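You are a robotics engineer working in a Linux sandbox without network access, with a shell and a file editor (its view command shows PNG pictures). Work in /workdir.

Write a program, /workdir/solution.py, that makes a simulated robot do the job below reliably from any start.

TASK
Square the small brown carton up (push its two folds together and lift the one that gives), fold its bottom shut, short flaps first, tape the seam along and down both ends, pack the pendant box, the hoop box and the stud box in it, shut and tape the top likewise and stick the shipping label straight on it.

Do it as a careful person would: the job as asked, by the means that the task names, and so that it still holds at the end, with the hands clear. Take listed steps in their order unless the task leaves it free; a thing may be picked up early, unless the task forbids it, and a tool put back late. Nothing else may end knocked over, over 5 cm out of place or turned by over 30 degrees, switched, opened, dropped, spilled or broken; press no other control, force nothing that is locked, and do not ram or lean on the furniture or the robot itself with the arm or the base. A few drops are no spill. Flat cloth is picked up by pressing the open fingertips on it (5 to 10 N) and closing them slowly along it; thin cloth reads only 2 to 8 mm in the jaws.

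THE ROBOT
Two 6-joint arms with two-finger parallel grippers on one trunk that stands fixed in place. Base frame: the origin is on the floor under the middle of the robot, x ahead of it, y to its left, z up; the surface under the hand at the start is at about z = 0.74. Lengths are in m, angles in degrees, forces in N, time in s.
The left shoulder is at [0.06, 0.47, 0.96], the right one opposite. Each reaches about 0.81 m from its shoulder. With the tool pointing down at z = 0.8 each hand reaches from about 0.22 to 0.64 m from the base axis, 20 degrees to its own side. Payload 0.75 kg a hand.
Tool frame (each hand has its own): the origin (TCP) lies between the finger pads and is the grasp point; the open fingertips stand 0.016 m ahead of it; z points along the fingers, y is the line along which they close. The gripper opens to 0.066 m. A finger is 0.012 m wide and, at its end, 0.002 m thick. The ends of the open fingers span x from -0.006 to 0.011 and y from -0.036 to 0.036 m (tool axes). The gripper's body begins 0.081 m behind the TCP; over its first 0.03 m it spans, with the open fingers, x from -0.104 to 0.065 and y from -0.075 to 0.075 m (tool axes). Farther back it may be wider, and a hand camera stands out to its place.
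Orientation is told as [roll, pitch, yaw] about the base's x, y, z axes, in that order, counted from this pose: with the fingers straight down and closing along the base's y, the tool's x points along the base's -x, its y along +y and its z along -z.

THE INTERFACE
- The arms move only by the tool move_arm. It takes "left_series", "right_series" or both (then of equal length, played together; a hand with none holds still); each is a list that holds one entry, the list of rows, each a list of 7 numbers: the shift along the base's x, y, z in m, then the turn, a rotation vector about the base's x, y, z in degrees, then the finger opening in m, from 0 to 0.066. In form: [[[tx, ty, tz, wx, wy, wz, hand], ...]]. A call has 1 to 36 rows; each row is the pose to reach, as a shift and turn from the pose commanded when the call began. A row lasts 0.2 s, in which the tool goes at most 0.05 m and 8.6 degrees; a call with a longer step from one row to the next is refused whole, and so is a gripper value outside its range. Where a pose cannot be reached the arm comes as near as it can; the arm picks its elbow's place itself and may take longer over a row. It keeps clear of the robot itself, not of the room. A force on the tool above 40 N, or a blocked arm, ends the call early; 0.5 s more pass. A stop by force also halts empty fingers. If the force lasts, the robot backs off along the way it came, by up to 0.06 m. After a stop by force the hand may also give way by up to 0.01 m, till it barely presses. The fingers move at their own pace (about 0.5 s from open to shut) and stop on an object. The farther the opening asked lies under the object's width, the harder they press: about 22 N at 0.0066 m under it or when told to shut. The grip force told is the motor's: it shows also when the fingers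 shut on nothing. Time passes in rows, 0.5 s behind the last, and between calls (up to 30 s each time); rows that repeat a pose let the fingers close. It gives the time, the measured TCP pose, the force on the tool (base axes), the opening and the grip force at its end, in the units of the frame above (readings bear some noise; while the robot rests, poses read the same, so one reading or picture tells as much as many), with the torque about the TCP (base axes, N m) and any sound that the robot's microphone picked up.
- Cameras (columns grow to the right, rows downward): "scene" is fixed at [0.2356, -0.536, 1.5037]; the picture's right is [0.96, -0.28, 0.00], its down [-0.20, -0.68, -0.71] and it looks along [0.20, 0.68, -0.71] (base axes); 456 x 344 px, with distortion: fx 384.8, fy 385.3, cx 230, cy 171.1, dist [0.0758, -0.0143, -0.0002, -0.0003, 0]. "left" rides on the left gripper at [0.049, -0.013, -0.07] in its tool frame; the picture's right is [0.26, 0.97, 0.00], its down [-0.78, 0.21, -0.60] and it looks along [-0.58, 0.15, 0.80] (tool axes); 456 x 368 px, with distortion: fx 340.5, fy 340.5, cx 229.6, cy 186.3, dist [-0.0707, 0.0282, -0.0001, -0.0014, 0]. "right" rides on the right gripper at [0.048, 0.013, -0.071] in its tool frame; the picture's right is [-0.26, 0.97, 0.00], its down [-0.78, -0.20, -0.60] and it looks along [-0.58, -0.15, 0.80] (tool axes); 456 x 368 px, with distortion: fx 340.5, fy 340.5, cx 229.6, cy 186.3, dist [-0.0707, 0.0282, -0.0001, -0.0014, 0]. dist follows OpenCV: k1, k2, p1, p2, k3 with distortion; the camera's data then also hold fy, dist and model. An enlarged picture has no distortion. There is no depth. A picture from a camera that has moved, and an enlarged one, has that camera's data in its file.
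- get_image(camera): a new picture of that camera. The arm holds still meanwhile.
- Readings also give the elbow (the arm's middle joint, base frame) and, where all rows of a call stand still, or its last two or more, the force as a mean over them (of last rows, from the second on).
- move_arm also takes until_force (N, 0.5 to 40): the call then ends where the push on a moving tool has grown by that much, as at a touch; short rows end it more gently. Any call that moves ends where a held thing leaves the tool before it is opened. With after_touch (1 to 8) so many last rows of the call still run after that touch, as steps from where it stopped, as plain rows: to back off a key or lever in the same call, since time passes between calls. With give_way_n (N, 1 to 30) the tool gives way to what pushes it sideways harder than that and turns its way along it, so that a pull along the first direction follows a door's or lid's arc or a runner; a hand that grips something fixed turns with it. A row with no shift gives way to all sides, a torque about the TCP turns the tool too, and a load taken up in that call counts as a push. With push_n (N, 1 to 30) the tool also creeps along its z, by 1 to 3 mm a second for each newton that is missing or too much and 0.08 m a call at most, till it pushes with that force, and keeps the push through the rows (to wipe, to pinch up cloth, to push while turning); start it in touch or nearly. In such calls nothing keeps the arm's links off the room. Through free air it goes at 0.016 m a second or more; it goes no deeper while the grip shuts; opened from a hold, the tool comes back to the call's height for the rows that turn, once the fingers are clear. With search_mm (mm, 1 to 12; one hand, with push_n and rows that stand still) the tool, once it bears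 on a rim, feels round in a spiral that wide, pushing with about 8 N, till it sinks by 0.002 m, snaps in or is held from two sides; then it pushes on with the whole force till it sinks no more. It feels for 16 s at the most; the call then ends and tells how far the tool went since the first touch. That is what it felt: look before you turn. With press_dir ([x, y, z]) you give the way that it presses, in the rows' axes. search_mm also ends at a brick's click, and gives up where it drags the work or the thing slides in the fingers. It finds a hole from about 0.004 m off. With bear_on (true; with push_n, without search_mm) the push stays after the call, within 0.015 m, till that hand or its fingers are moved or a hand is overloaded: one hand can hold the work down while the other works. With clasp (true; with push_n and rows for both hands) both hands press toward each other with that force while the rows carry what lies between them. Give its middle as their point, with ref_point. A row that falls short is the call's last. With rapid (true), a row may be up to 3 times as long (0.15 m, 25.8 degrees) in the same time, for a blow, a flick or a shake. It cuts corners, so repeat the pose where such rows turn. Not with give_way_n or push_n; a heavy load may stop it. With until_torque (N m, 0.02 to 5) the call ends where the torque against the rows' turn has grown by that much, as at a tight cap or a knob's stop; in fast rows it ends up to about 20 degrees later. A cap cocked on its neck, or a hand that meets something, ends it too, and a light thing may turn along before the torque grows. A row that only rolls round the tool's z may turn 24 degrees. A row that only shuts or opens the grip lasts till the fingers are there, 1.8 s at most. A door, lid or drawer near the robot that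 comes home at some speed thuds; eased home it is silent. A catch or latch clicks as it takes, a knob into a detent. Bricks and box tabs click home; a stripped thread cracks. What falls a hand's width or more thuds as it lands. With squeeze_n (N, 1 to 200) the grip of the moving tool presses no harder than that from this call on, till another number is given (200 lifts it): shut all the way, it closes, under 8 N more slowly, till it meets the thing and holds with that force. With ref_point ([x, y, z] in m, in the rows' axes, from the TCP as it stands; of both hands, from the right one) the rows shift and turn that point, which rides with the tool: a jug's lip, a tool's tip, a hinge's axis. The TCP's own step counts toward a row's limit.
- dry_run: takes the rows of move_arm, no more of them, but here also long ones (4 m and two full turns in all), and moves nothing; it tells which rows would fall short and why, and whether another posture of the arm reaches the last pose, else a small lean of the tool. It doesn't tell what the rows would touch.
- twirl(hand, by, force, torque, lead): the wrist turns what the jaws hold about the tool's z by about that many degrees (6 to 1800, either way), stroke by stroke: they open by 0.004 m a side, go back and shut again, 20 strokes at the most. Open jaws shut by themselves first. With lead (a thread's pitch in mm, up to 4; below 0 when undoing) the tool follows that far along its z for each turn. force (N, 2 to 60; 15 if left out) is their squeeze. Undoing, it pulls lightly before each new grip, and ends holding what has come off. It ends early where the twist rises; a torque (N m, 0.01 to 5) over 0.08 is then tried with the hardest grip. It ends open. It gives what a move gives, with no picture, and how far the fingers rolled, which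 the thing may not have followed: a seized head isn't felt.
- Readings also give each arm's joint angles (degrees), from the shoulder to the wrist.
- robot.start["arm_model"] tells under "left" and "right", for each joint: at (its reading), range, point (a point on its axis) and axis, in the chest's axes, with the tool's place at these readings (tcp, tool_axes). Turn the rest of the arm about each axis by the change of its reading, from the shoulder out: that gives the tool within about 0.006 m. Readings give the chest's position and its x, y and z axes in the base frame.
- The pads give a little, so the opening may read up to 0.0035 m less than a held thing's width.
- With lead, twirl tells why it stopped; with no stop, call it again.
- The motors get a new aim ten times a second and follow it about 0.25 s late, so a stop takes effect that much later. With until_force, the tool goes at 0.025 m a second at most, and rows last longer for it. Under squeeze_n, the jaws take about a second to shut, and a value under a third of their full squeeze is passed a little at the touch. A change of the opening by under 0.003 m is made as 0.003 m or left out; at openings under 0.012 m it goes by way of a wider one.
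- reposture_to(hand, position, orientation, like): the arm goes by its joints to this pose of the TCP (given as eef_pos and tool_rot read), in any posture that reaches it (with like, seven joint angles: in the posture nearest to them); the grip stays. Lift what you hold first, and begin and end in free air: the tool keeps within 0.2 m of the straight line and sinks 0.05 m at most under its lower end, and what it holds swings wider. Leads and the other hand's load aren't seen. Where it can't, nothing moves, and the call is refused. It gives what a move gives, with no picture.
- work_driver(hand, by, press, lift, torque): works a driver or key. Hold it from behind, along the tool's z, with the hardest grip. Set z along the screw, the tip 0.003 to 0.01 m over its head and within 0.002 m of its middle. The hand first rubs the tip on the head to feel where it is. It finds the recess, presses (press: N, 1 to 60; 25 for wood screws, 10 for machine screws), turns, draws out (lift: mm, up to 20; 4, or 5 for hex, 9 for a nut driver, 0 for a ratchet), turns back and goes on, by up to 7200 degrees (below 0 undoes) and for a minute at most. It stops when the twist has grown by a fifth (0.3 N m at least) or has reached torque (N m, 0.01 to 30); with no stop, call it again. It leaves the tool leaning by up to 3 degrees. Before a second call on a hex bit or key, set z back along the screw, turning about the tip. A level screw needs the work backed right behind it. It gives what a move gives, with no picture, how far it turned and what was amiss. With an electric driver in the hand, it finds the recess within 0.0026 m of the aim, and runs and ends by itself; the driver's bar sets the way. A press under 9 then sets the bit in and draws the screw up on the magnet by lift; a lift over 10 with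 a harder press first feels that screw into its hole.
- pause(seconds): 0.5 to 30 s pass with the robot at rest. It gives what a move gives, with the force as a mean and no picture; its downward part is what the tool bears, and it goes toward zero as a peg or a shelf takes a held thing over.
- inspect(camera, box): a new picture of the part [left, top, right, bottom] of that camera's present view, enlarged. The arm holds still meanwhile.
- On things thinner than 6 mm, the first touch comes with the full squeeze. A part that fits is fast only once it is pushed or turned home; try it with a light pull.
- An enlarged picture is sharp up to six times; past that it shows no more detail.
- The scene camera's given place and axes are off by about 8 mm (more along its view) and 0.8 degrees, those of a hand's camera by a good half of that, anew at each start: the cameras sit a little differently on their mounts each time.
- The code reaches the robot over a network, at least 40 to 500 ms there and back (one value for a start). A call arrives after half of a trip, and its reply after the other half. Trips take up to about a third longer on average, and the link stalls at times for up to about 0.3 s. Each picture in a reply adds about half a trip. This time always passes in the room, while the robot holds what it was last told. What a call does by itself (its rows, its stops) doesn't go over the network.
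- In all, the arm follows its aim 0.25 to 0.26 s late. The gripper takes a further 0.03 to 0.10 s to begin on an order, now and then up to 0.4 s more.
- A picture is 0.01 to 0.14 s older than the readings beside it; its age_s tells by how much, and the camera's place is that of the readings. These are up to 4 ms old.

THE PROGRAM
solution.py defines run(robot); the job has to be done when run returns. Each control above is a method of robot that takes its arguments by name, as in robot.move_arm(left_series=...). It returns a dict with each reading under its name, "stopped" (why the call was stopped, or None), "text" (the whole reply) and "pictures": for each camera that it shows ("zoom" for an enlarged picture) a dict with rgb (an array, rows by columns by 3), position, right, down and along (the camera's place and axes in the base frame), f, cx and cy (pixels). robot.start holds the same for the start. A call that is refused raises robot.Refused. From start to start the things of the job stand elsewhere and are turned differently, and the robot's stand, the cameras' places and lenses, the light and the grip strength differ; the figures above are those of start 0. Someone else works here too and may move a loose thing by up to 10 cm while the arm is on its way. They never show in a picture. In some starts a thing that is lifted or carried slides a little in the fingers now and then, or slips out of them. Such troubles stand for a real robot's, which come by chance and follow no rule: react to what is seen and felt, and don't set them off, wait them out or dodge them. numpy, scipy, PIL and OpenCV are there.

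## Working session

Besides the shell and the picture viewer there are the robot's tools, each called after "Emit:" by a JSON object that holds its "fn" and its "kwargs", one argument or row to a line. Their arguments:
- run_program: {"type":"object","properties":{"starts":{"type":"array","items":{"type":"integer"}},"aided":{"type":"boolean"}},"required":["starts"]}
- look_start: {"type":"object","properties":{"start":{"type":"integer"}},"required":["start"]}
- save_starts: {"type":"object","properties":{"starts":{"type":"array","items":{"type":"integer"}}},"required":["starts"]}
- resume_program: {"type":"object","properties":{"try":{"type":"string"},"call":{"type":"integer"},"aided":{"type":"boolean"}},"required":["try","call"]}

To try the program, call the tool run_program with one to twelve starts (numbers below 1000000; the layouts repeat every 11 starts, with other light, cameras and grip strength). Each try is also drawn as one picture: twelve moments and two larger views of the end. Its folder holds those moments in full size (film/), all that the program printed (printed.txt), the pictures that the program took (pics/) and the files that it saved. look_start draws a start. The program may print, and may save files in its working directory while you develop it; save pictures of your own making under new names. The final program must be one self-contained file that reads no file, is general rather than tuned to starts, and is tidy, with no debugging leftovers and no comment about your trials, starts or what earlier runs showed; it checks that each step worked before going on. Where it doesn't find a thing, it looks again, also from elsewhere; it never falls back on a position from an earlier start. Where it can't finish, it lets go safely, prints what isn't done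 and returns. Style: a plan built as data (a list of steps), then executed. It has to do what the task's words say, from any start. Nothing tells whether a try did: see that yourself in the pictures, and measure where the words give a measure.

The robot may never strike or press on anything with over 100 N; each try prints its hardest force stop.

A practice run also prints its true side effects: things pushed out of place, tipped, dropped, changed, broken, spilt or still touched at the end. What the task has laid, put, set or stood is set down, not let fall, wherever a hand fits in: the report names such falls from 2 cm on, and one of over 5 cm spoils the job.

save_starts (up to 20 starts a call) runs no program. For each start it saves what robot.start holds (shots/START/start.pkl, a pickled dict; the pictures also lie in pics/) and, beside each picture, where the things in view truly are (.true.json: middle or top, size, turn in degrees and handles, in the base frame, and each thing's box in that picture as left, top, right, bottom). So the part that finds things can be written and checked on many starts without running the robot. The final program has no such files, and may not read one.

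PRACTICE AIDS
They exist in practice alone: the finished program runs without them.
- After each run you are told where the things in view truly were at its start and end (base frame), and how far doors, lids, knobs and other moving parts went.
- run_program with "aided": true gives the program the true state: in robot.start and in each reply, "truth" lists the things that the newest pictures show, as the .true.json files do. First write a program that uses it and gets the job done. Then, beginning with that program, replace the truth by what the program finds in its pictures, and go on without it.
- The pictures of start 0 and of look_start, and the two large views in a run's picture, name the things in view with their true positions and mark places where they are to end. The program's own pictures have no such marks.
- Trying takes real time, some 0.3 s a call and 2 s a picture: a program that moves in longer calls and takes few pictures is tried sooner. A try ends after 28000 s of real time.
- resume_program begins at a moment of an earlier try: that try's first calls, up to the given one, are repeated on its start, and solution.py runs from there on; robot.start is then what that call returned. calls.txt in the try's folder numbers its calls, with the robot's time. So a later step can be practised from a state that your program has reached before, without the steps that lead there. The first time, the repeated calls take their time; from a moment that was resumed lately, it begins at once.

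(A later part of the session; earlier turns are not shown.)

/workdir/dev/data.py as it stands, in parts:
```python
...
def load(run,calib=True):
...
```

```bash
cd /workdir; grep -h -n "slide_blank\|overbend\|stand_up\|open_blank" runs/0{2[6-9],3*,4[0-4]}_start7/solution.py | cut -c1-220; cat runs/031_start7/printed.txt | cut -c1-200 | head -50; cat runs/044_start7/solution.py | head; cat runs/044_start7/printed.txt | cut -c1-160 | head -30; ls runs/044_start7
```

```text
9:    slide_blank(B,[0.345,0.04],-90); B.mark('slid')
10:    open_blank(B); B.mark('open')
11:    overbend(B,136); B.mark('square')
9:    slide_blank(B,[0.345,0.04],-90); B.mark('slid')
10:    open_blank(B); B.mark('open')
11:    overbend(B,136); B.mark('square')
5:    open_blank(B); B.mark('open')
6:    overbend(B,136); B.mark('square')
5:    overbend(B,136); B.mark('square')
5:    overbend(B,136); B.mark('square')
5:    overbend(B,136); B.mark('square')
6:    stand_up(B,[0.35,0.02]); B.mark('stood')
  t86.6 carton [ 0.342 -0.016  0.776] u [ 0.04 -1.   -0.01] v [1.   0.04 0.  ] phi 25.6 
  t92.4 carton [ 0.342 -0.02   0.764] u [ 0.04 -1.   -0.  ] v [1.   0.04 0.  ] phi 15.9 
7 r [ 0.3518 -0.1638  0.796 ] dp [ 4.1 -6.7 -4.6] dR [-0.8  0.3 -0.6] F [ -7.  -11.6   4.6] w 0.066
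  t99.5 carton [ 0.343 -0.021  0.763] u [ 0.04 -1.   -0.  ] v [1.   0.04 0.  ] phi 15.2 
r [ 0.3516 -0.043   0.9092] dp [ 8.7  1.9 11.2] dR [ 1.2 -1.  -1.6] F [ -5.5 -10.6   9.7] w 0.066 [-2.7  4.8  9.5]
  t104.8 carton [0.347 0.04  0.818] u [ 0.08 -1.    0.  ] v [1.   0.08 0.  ] phi 83.3 
r [0.3416 0.0943 0.8703] dp [4.5 0.7 9.3] dR [ 0.6 -0.6 -0.8] F [ -8.5 -17.7   9. ] w 0.066
  t112.9 carton [0.343 0.128 0.796] u [ 0.09 -1.    0.  ] v [ 1.    0.09 -0.  ] phi 135.0 
  t118.5 carton [0.346 0.055 0.817] u [ 0.09 -1.   -0.  ] v [ 1.    0.09 -0.  ] phi 79.6 
== mark square call 82 t 118.5
  t118.5 carton [0.346 0.055 0.817] u [ 0.09 -1.   -0.  ] v [ 1.    0.09 -0.  ] phi 79.6 
l [0.3292 0.1939 0.8389] dp [ 0.2 -0.4 -0.4] dR [0.4 0.1 0.5] F [-2.9  1.3 -2.8] w 0.066 
 r [ 0.3553 -0.0875  0.833 ] dp [ 0.8 -2.1 -6.3] dR [-0.7  0.5 -0.6] F [-3.7 -3.6  5.3] w 0.066
l [0.3445 0.1772 0.838 ] dp [12.7 13.8 -1.3] dR [-0.3  0.7  2.8] F [-2.5 12.9 -3.8] w 0.066 
 r [ 0.3605 -0.0636  0.8388] dp [ 8.8 -9.  -0.5] dR [-0.1  0.2 -1.3] F [ -5.8 -14.2   7.7] w 0.066
  t130.5 carton [0.357 0.069 0.818] u [ 0.03 -1.   -0.  ] v [1.   0.03 0.  ] phi 88.4 
l [0.3412 0.1759 0.9225] dp [ 9.4 12.5 -6.8] dR [0.2 1.2 2.2] F [ 3.5  5.6 -7.5] w 0.0658 
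 r [ 0.3578 -0.064   0.9239] dp [ 6.1 -9.4 -5.4] dR [-0.6  0.6 -0.9] F [ 5.5 -2.9 -7.5] w 0.0658
  t132.4 carton [0.354 0.069 0.903] u [ 0.02 -1.   -0.02] v [ 1.    0.02 -0.02] phi 90.1 
l [0.3726 0.1356 0.9023] dp [ 0.6  6.1 -8.8] dR [ 1.   0.5 -0.2] F [-6.3  3.   3.4] w 0.066 
 r [ 0.3704 -0.0927  0.9084] dp [-1.6 -3.2 -2.7] dR [-0.4  0.2 -0.1] F [-6.8 -4.2  1.6] w 0.066
  t138.8 carton [0.342 0.032 0.878] u [-0.33 -0.93 -0.19] v [-0.02  0.2  -0.98] phi 111.5 
l [0.3728 0.1356 0.8573] dp [ 0.8  6.1 -6.8] dR [ 0.2  0.8 -0.1] F [-3.7  3.   5. ] w 0.066 
 r [ 0.3724 -0.0922  0.8639] dp [ 0.4 -2.7 -0.2] dR [ 0.2 -0.1 -0.2] F [-5.3 -3.4  4.7] w 0.066
  t140.9 carton [0.342 0.027 0.861] u [-0.3  -0.95 -0.  ] v [-0.  0. -1.] phi 109.9 
l [0.3673 0.1594 0.8597] dp [-4.7  3.9 -6.4] dR [ 0.3  1.  -0.8] F [ 4.8 -3.5 -5.8] w 0.066 
 r [ 0.3684 -0.1165  0.8641] dp [-3.6 -1.  -2. ] dR [-0.  -0.   0.4] F [ 6.1  4.2 -6.4] w 0.066
l [0.3677 0.2098 0.8821] dp [-4.3  4.3 -4. ] dR [ 0.1  1.  -0.2] F [ 4.8 -1.5 -5.7] w 0.066 
 r [ 0.3698 -0.1676  0.8856] dp [-2.2 -2.1 -0.5] dR [-0.1  0.   0.4] F [ 5.3  2.5 -5.7] w 0.066
  t143.6 carton [0.334 0.031 0.861] u [-0.24 -0.97 -0.  ] v [-0.  0. -1.] phi 91.5 
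== mark stood call 99 t 143.6
  t143.6 carton [0.334 0.031 0.861] u [-0.24 -0.97 -0.  ] v [-0.  0. -1.] phi 91.5 
l [0.3524 0.0881 0.9286] dp [ 4.1 -2.3  2.3] dR [-0.6 -0.5  0.7] F [ 1.9 -0.1  6.1] w 0.0 
 r [ 0.3223 -0.0282  0.9334] dp [ 3.4 -0.2  7.1] dR [ 0.8 -0.5 -0.6] F [ 2.1 -0.4  6.7] w 0.0
  t155.5 carton [0.332 0.033 0.861] u [-0.24 -0.97 -0.  ] v [-0.  0. -1.] phi 90.3 ft:2 lB:73 rB:79
  t157.8 carton [0.33  0.032 0.861] u [-0.24 -0.97 -0.  ] v [-0.  0. -1.] phi 88.7 lB:36 rB:39
l [0.3497 0.0842 0.9175] dp [ 1.2 -7.  10.9] dR [-1.6 -0.1  0.7] F [ 1.2  0.2 18.2] w 0.0 
 r [ 0.3252 -0.027   0.918 ] dp [ 6.5  1.8 11.4] dR [ 1.5 -1.4 -0.3] F [ 2.2  1.6 12. ] w 0.0
  t160.7 carton [0.332 0.031 0.861] u [-0.24 -0.97 -0.  ] v [-0.  0. -1.] phi 88.8 lB:84 rB:97
  t163.0 carton [0.33  0.029 0.861] u [-0.24 -0.97 -0.  ] v [-0.  0. -1.] phi 87.3 lB:43 rB:50
l [0.3505 0.0836 0.9191] dp [  0.4 -14.1  26.9] dR [-3.2 -0.1  2. ] F [ 3.5 -3.8 31.3] w 0.0 
 r [ 0.327  -0.0261  0.9175] dp [ 9.9  9.2 25.3] dR [ 3.3 -3.3  0.6] F [ 4.5  8.4 17.6] w 0.0
  t165.7 carton [0.333 0.03  0.861] u [-0.25 -0.97 -0.  ] v [ 0.  0. -1.] phi 87.5 bt:2 lB:82 rB:96
  t168.0 carton [0.329 0.03  0.861] u [-0.25 -0.97 -0.  ] v [-0.  0. -1.] phi 87.4 lB:56 rB:63
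== mark short call 117 t 168.0
import sys; sys.path.insert(0,'/workdir/dev')
exec(open('/workdir/dev/aid.py').read())
exec(open('/workdir/dev/x.py').read())
l [0.386 0.212 0.881] lag [0 0 0] F [ 4 -2 -6] w 0.0660 [ 12.08  25.65 127.69  97.46  68.17  29.05]
r [ 0.359 -0.171  0.878] lag [0 0 0] F [ 6  3 -6] w 0.0660 [ 19.25  26.54 125.48  95.98  67.36  25.12]
  t146 c [0.334 0.031 0.861] yaw -104 uz -0.00 vz -1.00 nz 0.00 phi 92 
l [0.366 0.165 1.011] lag [ 0  0 -9] F [-5  1  1] w 0.0400 [ 17.413  17.802 114.108  90.853  86.055  48.122]
r [ 0.299 -0.103  1.01 ] lag [ -1  -1 -11] F [2 0 2] w 0.0400 [ 42.076   1.639 138.76  137.771  56.295  25.384]
l [0.358 0.132 1.008] lag [ 0  1 -3] F [-5  3  2] w 0.0400 r [ 0.311 -0.069  1.01 ] lag [ 2 -1  0] F [-4 -6  1] w 0.0400
(0.015, 0.082, 88) l [0.357 0.13  0.993] lag [-2 -1  1] F [1 0 3] w 0.0400 r [ 0.308 -0.067  0.992] lag [-1  1  0] F [2 1 4] w 0.0400
  t158 c [0.334 0.031 0.861] yaw -104 uz -0.00 vz -1.00 nz -0.00 phi 92 
(0.055, 0.069, 88) l [0.351 0.092 0.986] lag [3 0 6] F [-6  6  6] w 0.0403 r [ 0.321 -0.03   0.984] lag [ 3 -1  5] F [-4 -7  5] w 0.0400
  t160 c [0.337 0.035 0.861] yaw -104 uz -0.00 vz -1.00 nz -0.00 phi 88 lB:24 rB:26
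(0.072, 0.055, 88) l [0.345 0.073 0.973] lag [ 1 -3  8] F [-4  4  8] w 0.0400 r [ 0.326 -0.014  0.973] lag [ 3 -1  8] F [-2 -6  6] w 0.0400
  t161 c [0.337 0.035 0.861] yaw -104 uz -0.00 vz -1.00 nz -0.00 phi 88 lB:42 rB:42
(0.078, 0.038, 82) l [0.343 0.065 0.963] lag [ 0 -4 14] F [0 0 1] w 0.0400 r [ 0.326 -0.005  0.959] lag [1 2 9] F [-2 -3  5] w 0.0400
  t163 c [0.336 0.035 0.861] yaw -104 uz -0.00 vz -1.00 nz 0.00 phi 88 lB:51 rB:54
(0.07, 0.018, 74) l [0.342 0.067 0.948] lag [-3 -8 16] F [ 0 -4  3] w 0.0400 r [ 0.323 -0.009  0.952] lag [ 0  5 20] F [1 5 3] w 0.0400
  t164 c [0.335 0.036 0.861] yaw -104 uz -0.00 vz -1.00 nz -0.00 phi 88 lB:64 rB:59
(0.055, 0.002, 66) l [0.351 0.086 0.926] lag [ 3 -2  9] F [ 4 -2  1] w 0.0400 r [ 0.319 -0.025  0.923] lag [-1  1  5] F [ 3  5 -2] w 0.0400
  t166 c [0.331 0.023 0.861] yaw -105 uz -0.00 vz -1.00 nz -0.00 phi 87 lB:76 rB:84
== mark short call 126 t 165.7
calls.txt
film
film.png
mark_short.pkl
pics
printed.txt
solution.py
```

```bash
cd /workdir; cat runs/030_start7/printed.txt | cut -c1-200 | head -60; cat runs/031_start7/solution.py | head -30; cat runs/061_start7/printed.txt | cut -c1-170 | head -40
```

```text
  t86.6 carton [ 0.342 -0.016  0.776] u [ 0.04 -1.   -0.01] v [1.   0.04 0.  ] phi 25.6 
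  t92.4 carton [ 0.342 -0.02   0.764] u [ 0.04 -1.   -0.  ] v [1.   0.04 0.  ] phi 15.9 
7 r [ 0.3518 -0.1639  0.7962] dp [ 4.1 -6.8 -3.9] dR [-0.7  0.2 -0.7] F [ -6.7 -11.5   3.7] w 0.066
  t99.5 carton [ 0.343 -0.021  0.763] u [ 0.04 -1.   -0.  ] v [1.   0.04 0.  ] phi 15.4 
r [ 0.3531 -0.1156  0.8744] dp [ 7.4 -4.7  3.8] dR [ 0.  -0.3 -1. ] F [-2.6 -7.9 -0.3] w 0.066 [-3.5  3.8  9.9]
  t103.1 carton [0.345 0.004 0.803] u [ 0.06 -1.   -0.01] v [1.   0.06 0.  ] phi 51.5 
r [ 0.3507 -0.0677  0.9018] dp [ 6.9 -2.   5.9] dR [ 0.8 -0.4 -1. ] F [ -5.7 -10.3   5.9] w 0.0663 [-2.8  3.8  8.7]
  t105.2 carton [0.345 0.027 0.816] u [ 0.06 -1.    0.01] v [1.   0.06 0.  ] phi 73.0 
r [ 0.3505 -0.0454  0.9122] dp [ 7.5 -0.1 11.6] dR [ 1.4 -0.3 -0.9] F [ -4.5 -11.3   9.3] w 0.0663 [-3.5  4.7  9.9]
  t106.8 carton [0.345 0.039 0.821] u [ 0.07 -1.    0.03] v [1.   0.07 0.  ] phi 80.5 
r [ 0.351  -0.0419  0.9095] dp [ 8.3 -2.1 11. ] dR [ 1.1 -0.6 -1.5] F [ -6.6 -13.9  10.8] w 0.066 [-2.3  5.   9.4]
  t107.9 carton [0.346 0.041 0.818] u [ 0.08 -1.    0.  ] v [ 1.    0.08 -0.  ] phi 83.7 
== mark mid call 81 t 107.9
  t109.4 carton [0.346 0.041 0.818] u [ 0.08 -1.    0.  ] v [ 1.    0.08 -0.  ] phi 84.3 
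  t111.9 carton [0.346 0.042 0.818] u [ 0.08 -1.    0.  ] v [1.   0.08 0.  ] phi 84.4 
r [ 0.3481 -0.0113  0.911 ] dp [6.5 2.  8.6] dR [ 1.5 -0.6 -1.1] F [-4.2 -8.   7.1] w 0.066
  t113.4 carton [0.345 0.057 0.818] u [ 0.08 -1.   -0.  ] v [1.   0.08 0.  ] phi 95.8 
r [0.3452 0.014  0.9077] dp [4.7 0.7 6. ] dR [ 1.1 -0.5 -0.6] F [ -4.8 -10.3   4.3] w 0.066
  t114.9 carton [0.344 0.069 0.816] u [ 0.08 -1.    0.  ] v [ 1.    0.08 -0.  ] phi 105.6 
r [0.343  0.0385 0.9007] dp [ 3.6 -0.6  0.1] dR [ 0.1 -0.1 -0.4] F [ -7.2 -13.6   1.1] w 0.066
  t116.6 carton [0.343 0.081 0.811] u [ 0.08 -1.   -0.  ] v [1.   0.08 0.  ] phi 115.4 
r [0.3414 0.0586 0.8897] dp [ 3.  -4.2 -3.8] dR [-0.3  0.1 -0.3] F [ -6.8 -13.6  -0.4] w 0.066
  t118.1 carton [0.342 0.091 0.806] u [ 0.08 -1.   -0.  ] v [1.   0.08 0.  ] phi 124.3 
Traceback (most recent call last):
  File "solution.py", line 5, in run
    overbend(B,136); B.mark('square')
    ~~~~~~~~^^^^^^^
  File "/workdir/dev/st.py", line 97, in overbend
    for a in (90,100,110,120,130,top): B.play({R:[at(a,np.interp(a,[100,120],[-0.008,0]),np.interp(a,[80,110],[12,4]))]},v=0.01); print(R); true_carton(B)
                                       ~~~~~~^^^^^^^^^^^^^^^^^^^^^^^^^^^^^^^^^^^^^^^^^^^^^^^^^^^^^^^^^^^^^^^^^^^^^^^^^^^^^^^^^^^
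  File "/workdir/dev/core.py", line 61, in play
    rows={h:h.commands(dense[h]) for h in hs}
            ~~~~~~~~~~^^^^^^^^^^
  File "/workdir/dev/core.py", line 30, in commands
    if e>0.006: raise Exception(f'unreachable {s.side} {p.round(3)} z {R[:,2].round(2)} q {q.round(0)} {e:.3f}')
                ^^^^^^^^^^^^^^^^^^^^^^^^^^^^^^^^^^^^^^^^^^^^^^^^^^^^^^^^^^^^^^^^^^^^^^^^^^^^^^^^^^^^^^^^^^^^^^^^
Exception: unreachable right [0.338 0.077 0.884] z [-0.    0.07 -1.  ] q [62. 64. 18.  2. 94. 60.] 0.017
import sys,time; sys.path.insert(0,'/workdir/dev')
from st import *
def run(robot):
    B=Bot(robot); L,R=B.L,B.R; B.restore('028_start7','open'); B.n=59
    overbend(B,136); B.mark('square')
    stand_up(B,[0.35,0.02]); B.mark('stood')
    fold_short(B,[90,115,135],0.9035); B.mark('short')
  t388 c [0.374 0.11  0.861] yaw -101 uz -0.00 vz -1.00 nz -0.00 phi 87 bB:90 fB:90 lB:90 rB:90
[  1.234  30.67  112.719  73.217  83.731  36.237]
[ 42.957  25.464 124.004 133.698  51.674  22.349]
z 0.861 roll -0 [-124   -1    1] lag [1 1 0] F [0 3 3] [121   2   1] lag [ 1  2 -3] F [-4 -6  5]
== mark clasp call 328 t 400.1
z 0.861 roll -0 [-112    0    1] lag [11 19 -1] F [ 7 14 -5] [109  -2  -1] lag [  8 -10   1] F [-11 -23   9]
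z 0.871 roll 0 [-111    1    1] lag [10 18 -1] F [ 7 11 -6] [109  -3  -1] lag [  7 -11  -8] F [ 4 -4 -8]
z 0.894 roll 15 [-111    0    1] lag [12 17 -1] F [ 8 11 -5] [109  -2  -1] lag [ 10 -11  -5] F [ 4 -3 -6]
z 0.900 roll 30 [-111   -1    2] lag [11 16 -4] F [ 3 10  2] [108  -2  -1] lag [ 10 -11  -3] F [ 3 -6 -2]
z 0.898 roll 45 [-110   -1    4] lag [10 15 -4] F [-1 11  2] [108   0   0] lag [  8 -11  -1] F [ 1 -6  4]
z 0.886 roll 60 [-109    0    4] lag [15 14 -4] F [-3 11  2] [107   0   0] lag [ 10 -10   0] F [ -6 -13   6]
z 0.865 roll 75 [-109    0    5] lag [16 15 -3] F [-3 12  3] [106   1  -1] lag [ 8 -8  1] F [ -8 -12   6]
z 0.838 roll 90 [-108    1    6] lag [13 13 -1] F [-3  9  4] [106   1  -1] lag [ 7 -9  3] F [ -7 -11   7]
z 0.846 roll 105 [-108    1    6] lag [16 13  0] F [ 2 11 -7] [107   2  -1] lag [ 7 -9  0] F [ -5 -10  -6]
z 0.849 roll 119 [-109    3    6] lag [16 14 -1] F [ 0 11 -6] [107   2  -2] lag [ 6 -9  0] F [-2 -9 -6]
z 0.843 roll 133 [-109    4    7] lag [12 14 -3] F [ 6  8 -7] [107   3  -2] lag [  6 -10  -1] F [ 5 -5 -7]
z 0.832 roll 145 [-109    7    6] lag [12 14 -4] F [ 7  9 -7] [107   5  -2] lag [  6 -10  -2] F [ 6 -6 -7]
z 0.812 roll 158 [-109    9    6] lag [11 14 -4] F [ 5  8 -6] [107  14  -3] lag [  6 -10  -2] F [ 7 -6 -8]
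z 0.788 roll 180 [-110   16   -8] lag [10 13 -4] F [2 9 4] [106  18 -19] lag [  6 -11  -2] F [ 4 -7 -4]
z 0.788 roll -180 [-110   -6  -11] lag [12 13 -4] F [-4 14  6] [106  -3 -22] lag [  9 -12  -1] F [ -6 -12   5]
z 0.788 roll 180 [-120    0    2] lag [0 2 0] F [ 4 -4 -7] [116   5 -12] lag [-1  1  5] F [ 5  3 -7]
z 0.788 roll 180 [-152   32    3] lag [ 0 -1  1] F [ 4 -3 -7] [152  34 -13] lag [-2  0  3] F [ 4  2 -7]
  t429 c [ 0.359 -0.02   0.788] yaw -94 uz -0.00 vz 1.00 nz 0.00 phi 87 bB:90 fB:90 lB:90 rB:90
== mark upright call 365 t 429.1
```

```bash
cd /workdir; for r in 051 052 055 057 059; do echo == $r; cut -c1-175 runs/${r}_start7/printed.txt | grep -v '^   # stops' | head -42; done; python3 - <<'E'
import pickle,numpy as np
np.set_printoptions(precision=3,suppress=True)
d=pickle.load(open('/workdir/runs/052_start7/mark_ready.pkl','rb'))
print(d['right']['p'],d['right']['R'],d['right']['q'],d['memo'])
E
```

```text
== 051
  t257 c [0.369 0.108 0.861] yaw -104 uz -0.00 vz -1.00 nz 0.00 phi 88 bB:38 fB:53 lB:89 rB:88
0 r err [-2.  3.  9.] F [-3. -6.  4.]
  t268 c [0.376 0.108 0.861] yaw -103 uz -0.00 vz -1.00 nz -0.00 phi 88 bB:54 fB:58 lB:89 rB:89
1 r err [-1.  2.  9.] F [-2. -4.  7.]
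  t270 c [0.377 0.108 0.861] yaw -103 uz -0.00 vz -1.00 nz -0.00 phi 88 bB:72 fB:72 lB:89 rB:89
2 r err [-0.  0.  1.] F [1. 5. 8.]
  t272 c [0.376 0.108 0.861] yaw -103 uz -0.00 vz -1.00 nz -0.00 phi 87 bB:88 fB:87 lB:90 rB:90
3 r err [-0.  0. -1.] F [-0.  0.  9.]
  t273 c [0.376 0.108 0.861] yaw -103 uz -0.00 vz -1.00 nz -0.00 phi 87 bB:90 fB:89 lB:90 rB:90
  t273 c [0.376 0.108 0.861] yaw -103 uz -0.00 vz -1.00 nz -0.00 phi 87 bB:90 fB:89 lB:90 rB:90
Traceback (most recent call last):
  File "<string>", line 11, in run
  File "/workdir/src/a_motion.py", line 330, in travel
    raise Failed(f'the {hand.side} hand has no posture for {np.round(poses[0][0], 3)}')
<run_path>.Failed: the left hand has no posture for [ 0.346 -0.024  1.162]
== 052
  t257 c [0.369 0.108 0.861] yaw -104 uz -0.00 vz -1.00 nz 0.00 phi 88 bB:38 fB:53 lB:89 rB:88
  t272 c [0.376 0.107 0.861] yaw -103 uz -0.00 vz -1.00 nz 0.00 phi 87 bB:90 bt:3 fB:88 lB:90 rB:90
l [0.363 0.047 1.151] lag [  0  -1 -10] F [-3  8 -8] w 0.0217 [ 62.171  -0.13   89.388 -33.86   39.249 -93.823]
  gun: tcp [-0.044 -0.014  0.001] tau 39 y [ 0.002  1.    -0.02 ] roller [ 0.341 -0.032  0.981] w 0.0217
   # left hand out of reach, approached as far as the arm can: row 5 (row 5: the arm would meet the other arm; short by 0.012 m and 3.0 degrees)
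  gun: tcp [-0.044 -0.014 -0.   ] tau 39 y [ 0.003  1.    -0.025] roller [ 0.339 -0.036  0.888] w 0.0217
== mark ready call 230 t 284.0
   # left hand out of reach, approached as far as the arm can: row 4 (row 4: the arm would meet the other arm; short by 0.006 m and 2.0 degrees)
(0.11, -0.04, 8) roller u 0.1290 n 0.0027 z -0.0197 G [-4. -0. -1.] l [ 0.346 -0.015  1.079] lag [0 0 0] F [-2  7 -5] w 0.0217
  t286 c [0.376 0.107 0.861] yaw -103 uz -0.00 vz -1.00 nz 0.00 phi 87 bB:90 bt:3 fB:88 lB:90 rB:90
(0.11, -0.005, 10) roller u 0.1185 n 0.0086 z 0.0097 G [-1. -2. -2.] l [ 0.351 -0.008  1.108] lag [ 0 -5 14] F [ 0 -2 -8] w 0.0217
  t288 c [0.376 0.106 0.861] yaw -103 uz -0.00 vz -1.00 nz 0.00 phi 87 bB:90 bt:3 fB:88 lB:90 rB:90
(0.06, 0.007, 20) roller u 0.0665 n 0.0069 z 0.0250 G [-2. -2. -1.] l [0.368 0.075 1.121] lag [-1 -2 18] F [  4 -10  -2] w 0.0217
  t291 c [0.376 0.106 0.861] yaw -103 uz -0.00 vz -1.00 nz 0.00 phi 87 bB:90 bt:3 fB:88 lB:90 rB:90
== mark ontop call 238 t 291.2
== 055
  t284 c [0.376 0.106 0.861] yaw -103 uz -0.00 vz -1.00 nz -0.00 phi 87 bB:90 fB:88 lB:90 rB:90
l [ 0.346 -0.028  1.082] lag [1 0 1] F [  3 -14  -2] w 0.0217
r [0.374 0.094 0.917] lag [ 0  4 24] F [ -4 -11  15] w 0.0000
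   # heard: rip
(0.085, -0.018, 8, 0.022) roller u 0.1156 n -0.0002 z -0.0178 G [-4.  3. -1.] l [ 0.359 -0.003  1.081] lag [-17 -13   1] F [  1 -17  -3] w 0.0220
  t292 c [0.379 0.107 0.861] yaw -103 uz 0.00 vz -1.00 nz -0.00 phi 87 bB:90 fB:90 lB:90 rB:90
   # heard: rip
(0.085, -0.004, 9, 0.022) roller u 0.1108 n 0.0052 z 0.0038 G [-4.  3. -0.] l [0.365 0.003 1.101] lag [-12 -10   7] F [-1 -5 -7] w 0.0220
  t293 c [0.379 0.107 0.861] yaw -103 uz -0.00 vz -1.00 nz -0.00 phi 87 bB:90 fB:90 lB:90 rB:90
(0.092, 0.008, 10, 0.018) roller u 0.0978 n 0.0081 z 0.0118 G [-0.  1.  1.] l [0.367 0.009 1.111] lag [-5 -1  5] F [ 0 -2 -8] w 0.0220
  t295 c [0.379 0.107 0.861] yaw -103 uz -0.00 vz -1.00 nz -0.00 phi 87 bB:90 fB:90 lB:90 rB:90
(0.094, 0.014, 12, 0.01) roller u 0.0972 n -0.0011 z 0.0132 G [0. 2. 1.] l [0.362 0.015 1.112] lag [-3 -1  0] F [  4 -13  -1] w 0.0217
  t296 c [0.379 0.107 0.861] yaw -103 uz -0.00 vz -1.00 nz -0.00 phi 87 bB:90 fB:90 lB:90 rB:90
(0.088, -0.012, 14, 0.005) roller u 0.0964 n 0.0035 z 0.0112 G [-2. -0. -1.] l [0.361 0.029 1.11 ] lag [-2 -1 24] F [ 2 -7  6] w 0.0217
  t299 c [0.379 0.107 0.861] yaw -103 uz -0.00 vz -1.00 nz -0.00 phi 87 bB:90 bt:5 fB:90 lB:90 rB:90
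   # heard: rip
(0.05, -0.014, 22, 0.005) roller u 0.0639 n 0.0009 z 0.0117 G [-3.  1. -1.] l [0.375 0.09  1.105] lag [-3 -2 24] F [ 2 -6  6] w 0.0217
  t303 c [0.378 0.107 0.861] yaw -103 uz -0.00 vz -1.00 nz -0.00 phi 87 bB:90 bt:4 fB:90 lB:90 rB:90
== mark ontop call 250 t 302.6
   # heard: rip, rip
(0.0, -0.014, 22) roller u 0.0135 n -0.0032 z 0.0116 G [-3.  1.  0.] l [0.382 0.141 1.106] lag [-3 -1 25] F [ 2 -7  6] w 0.0217
  t311 c [0.377 0.107 0.861] yaw -103 uz -0.00 vz -1.00 nz -0.00 phi 87 bB:90 bt:4 fB:90 lB:90 rB:90
   # heard: rip, rip, rip
(-0.07, -0.014, 22) roller u -0.0552 n -0.0024 z 0.0116 G [-3.  1.  0.] l [0.397 0.207 1.106] lag [-4 -3 25] F [ 0 -6  6] w 0.0217
  t315 c [0.377 0.107 0.861] yaw -103 uz -0.00 vz -1.00 nz -0.00 phi 87 bB:90 bt:4 fB:90 lB:90 rB:90
== mark mid call 258 t 314.8
== 057
  t315 c [0.376 0.107 0.861] yaw -103 uz 0.00 vz -1.00 nz -0.00 phi 87 bB:90 fB:90 lB:90 rB:90
r [ 0.351 -0.011  0.863] lag [2 1 1] F [-7 -8  4] w 0.0660
   # heard: rip
(-0.065, -0.014, 55) roller u -0.0497 n 0.0003 z 0.0122 G [-6.  4.  0.] l [0.427 0.299 1.042] lag [ 5  0 11] F [1 1 6] w 0.0222
  t337 c [0.377 0.11  0.861] yaw -103 uz 0.00 vz -1.00 nz -0.00 phi 87 bB:90 fB:90 lB:90 rB:90
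   # heard: rip
(-0.1, -0.014, 60) roller u -0.0835 n 0.0012 z 0.0113 G [-6.  4. -1.] l [0.437 0.341 1.027] lag [ 4 -3  8] F [-5 -2  3] w 0.0227
  t340 c [0.377 0.11  0.861] yaw -103 uz 0.00 vz -1.00 nz -0.00 phi 87 bB:90 fB:90 lB:90 rB:90
== mark edge call 279 t 339.6
   # heard: rip
(-0.122, -0.008, 63) roller u -0.1200 n 0.0012 z -0.0056 G [-0.  2. -1.] l [0.444 0.371 1.019] lag [5 0 1] F [-4 -3 -2] w 0.0217
  t342 c [0.377 0.11  0.861] yaw -102 uz 0.00 vz -1.00 nz -0.00 phi 87 bB:90 fB:90 lB:90 rB:90
(-0.122, -0.014, 65) roller u -0.1203 n -0.0005 z -0.0131 G [-0.  2. -1.] l [0.443 0.375 1.006] lag [ 4  0 -1] F [ 0 -2  1] w 0.0217
  t344 c [0.377 0.11  0.861] yaw -102 uz 0.00 vz -1.00 nz -0.00 phi 87 bB:90 fB:90 lB:90 rB:90
   # heard: rip
(-0.105, -0.03, 65) roller u -0.1165 n 0.0012 z -0.0344 G [ 2.  2. -0.] l [0.442 0.368 0.989] lag [ 6 10 -1] F [1 6 1] w 0.0220
  t345 c [0.374 0.11  0.861] yaw -101 uz -0.00 vz -1.00 nz -0.00 phi 87 bB:90 fB:90 lB:90 rB:90
   # heard: rip
(-0.095, -0.055, 65) roller u -0.1180 n 0.0014 z -0.0693 G [ 5.  1. -1.] l [0.442 0.362 0.963] lag [ 8 13 -2] F [2 7 0] w 0.0225
  t348 c [0.374 0.11  0.861] yaw -101 uz -0.00 vz -1.00 nz -0.00 phi 87 bB:90 fB:90 lB:90 rB:90
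== mark wall call 289 t 347.7
(-0.095, -0.055, 55) roller u -0.1178 n -0.0015 z -0.0660 G [ 6.  1. -2.] l [0.437 0.337 0.991] lag [8 9 1] F [  1   6 -10] w 0.0227
  t350 c [0.374 0.11  0.861] yaw -101 uz -0.00 vz -1.00 nz -0.00 phi 87 bB:90 fB:90 lB:90 rB:90
(-0.095, -0.055, 48) roller u -0.1170 n -0.0034 z -0.0640 G [ 6.  1. -1.] l [0.43  0.319 1.006] lag [5 8 1] F [ 2  5 -9] w 0.0227
  t352 c [0.374 0.11  0.861] yaw -101 uz -0.00 vz -1.00 nz -0.00 phi 87 bB:90 fB:90 lB:90 rB:90
   # heard: snap
(-0.1, -0.055, 42) roller u -0.1188 n -0.0021 z -0.0598 G [ 5.  1. -1.] l [0.428 0.306 1.019] lag [6 7 3] F [ 1  4 -6] w 0.0227
  t354 c [0.374 0.11  0.861] yaw -101 uz -0.00 vz -1.00 nz -0.00 phi 87 bB:90 fB:90 lB:90 rB:90
(-0.14, -0.055, 45) roller u -0.1478 n -0.0005 z -0.0647 G [4. 1. 0.] l [0.436 0.345 1.009] lag [ 2 -1 -1] F [-7 -1 -3] w 0.0225
  t357 c [0.374 0.11  0.861] yaw -101 uz 0.00 vz -1.00 nz -0.00 phi 87 bB:90 fB:90 lB:90 rB:90
(-0.18, -0.0, 45) roller u -0.1851 n 0.0012 z -0.0048 G [ 3.  0. -1.] l [0.444 0.384 1.067] lag [ 1 -2  1] F [ 1 -2 -9] w 0.0225
  t361 c [0.374 0.11  0.861] yaw -101 uz 0.00 vz -1.00 nz -0.00 phi 87 bB:90 fB:90 lB:90 rB:90
== 059
  t362 c [0.374 0.11  0.861] yaw -101 uz 0.00 vz -1.00 nz -0.00 phi 87 bB:90 fB:90 lB:90 rB:90
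  gun: tcp [-0.047 -0.014  0.003] tau 37 y [-0.057  0.998 -0.004] roller [0.425 0.285 0.937] w 0.0225
[array([  7.,  -8., 150., -75.,  11.,  90.]), array([  7.,  -8., 150., 105., -11., -90.])] [  -7.52  -21.35  127.49 -106.84  -45.23  -41.85]
  gun: tcp [-0.052 -0.015 -0.002] tau 40 y [-0.041  0.998  0.042] roller [0.572 0.466 0.859] w 0.022
l [0.381 0.463 0.767] lag [ 6 -4  2] F [-3 -1  3] w 0.0220
gun [0.43  0.486 0.769] 7.54 0
== mark down call 319 t 388.1
[array([  7.,  -7., 150., -89.,   9., -79.]), array([  7.,  -7., 150.,  91.,  -9., 101.])] [array([   7.,   19.,  152., -162.,   30.,   -4.])]
l [0.382 0.463 0.805] lag [0 0 1] F [1 0 4] w 0.0500 [   6.558    9.378  152.374 -154.913   20.714  -12.454]
l [0.386 0.463 0.769] lag [4 0 0] F [-3 -1  4] w 0.0500
gun [0.43  0.486 0.769] 7.54 0
l [0.388 0.463 0.769] lag [5 0 0] F [-3 -2  3] w 0.0217
  gun: tcp [-0.045 -0.015  0.   ] tau 39 y [-0.002 -1.     0.01 ] roller [0.577 0.454 0.769] w 0.0217
  gun: tcp [-0.048 -0.015 -0.002] tau 50 y [ 0.006 -1.    -0.015] roller [0.568 0.456 0.83 ] w 0.0217
[array([ 59.,   3.,  80., -26.,  65.,  54.]), array([  59.,    3.,   80.,  154.,  -65., -126.])]
  gun: tcp [-0.044 -0.015 -0.   ] tau 50 y [-0.004 -1.     0.003] roller [0.357 0.109 0.94 ] w 0.0217
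l [0.365 0.095 1.128] lag [-10  -7 -13] F [-4  8 -9] w 0.0217 [ 58.892   3.119  79.961 -25.913  64.823  54.399]
== mark gun call 339 t 407.9
[0.375 0.09  0.905] [[ 0.407  0.019  0.913]
 [ 0.008 -1.     0.017]
 [ 0.914  0.    -0.407]] [ 76.644  57.329  49.289 110.148 -70.446 100.024] {'t': array([-0.044, -0.014, -0.   ]), 'Gt': array([[-0.78 ,  0.003,  0.625],
       [-0.013,  1.   , -0.022],
       [-0.625, -0.025, -0.78 ]])}
```

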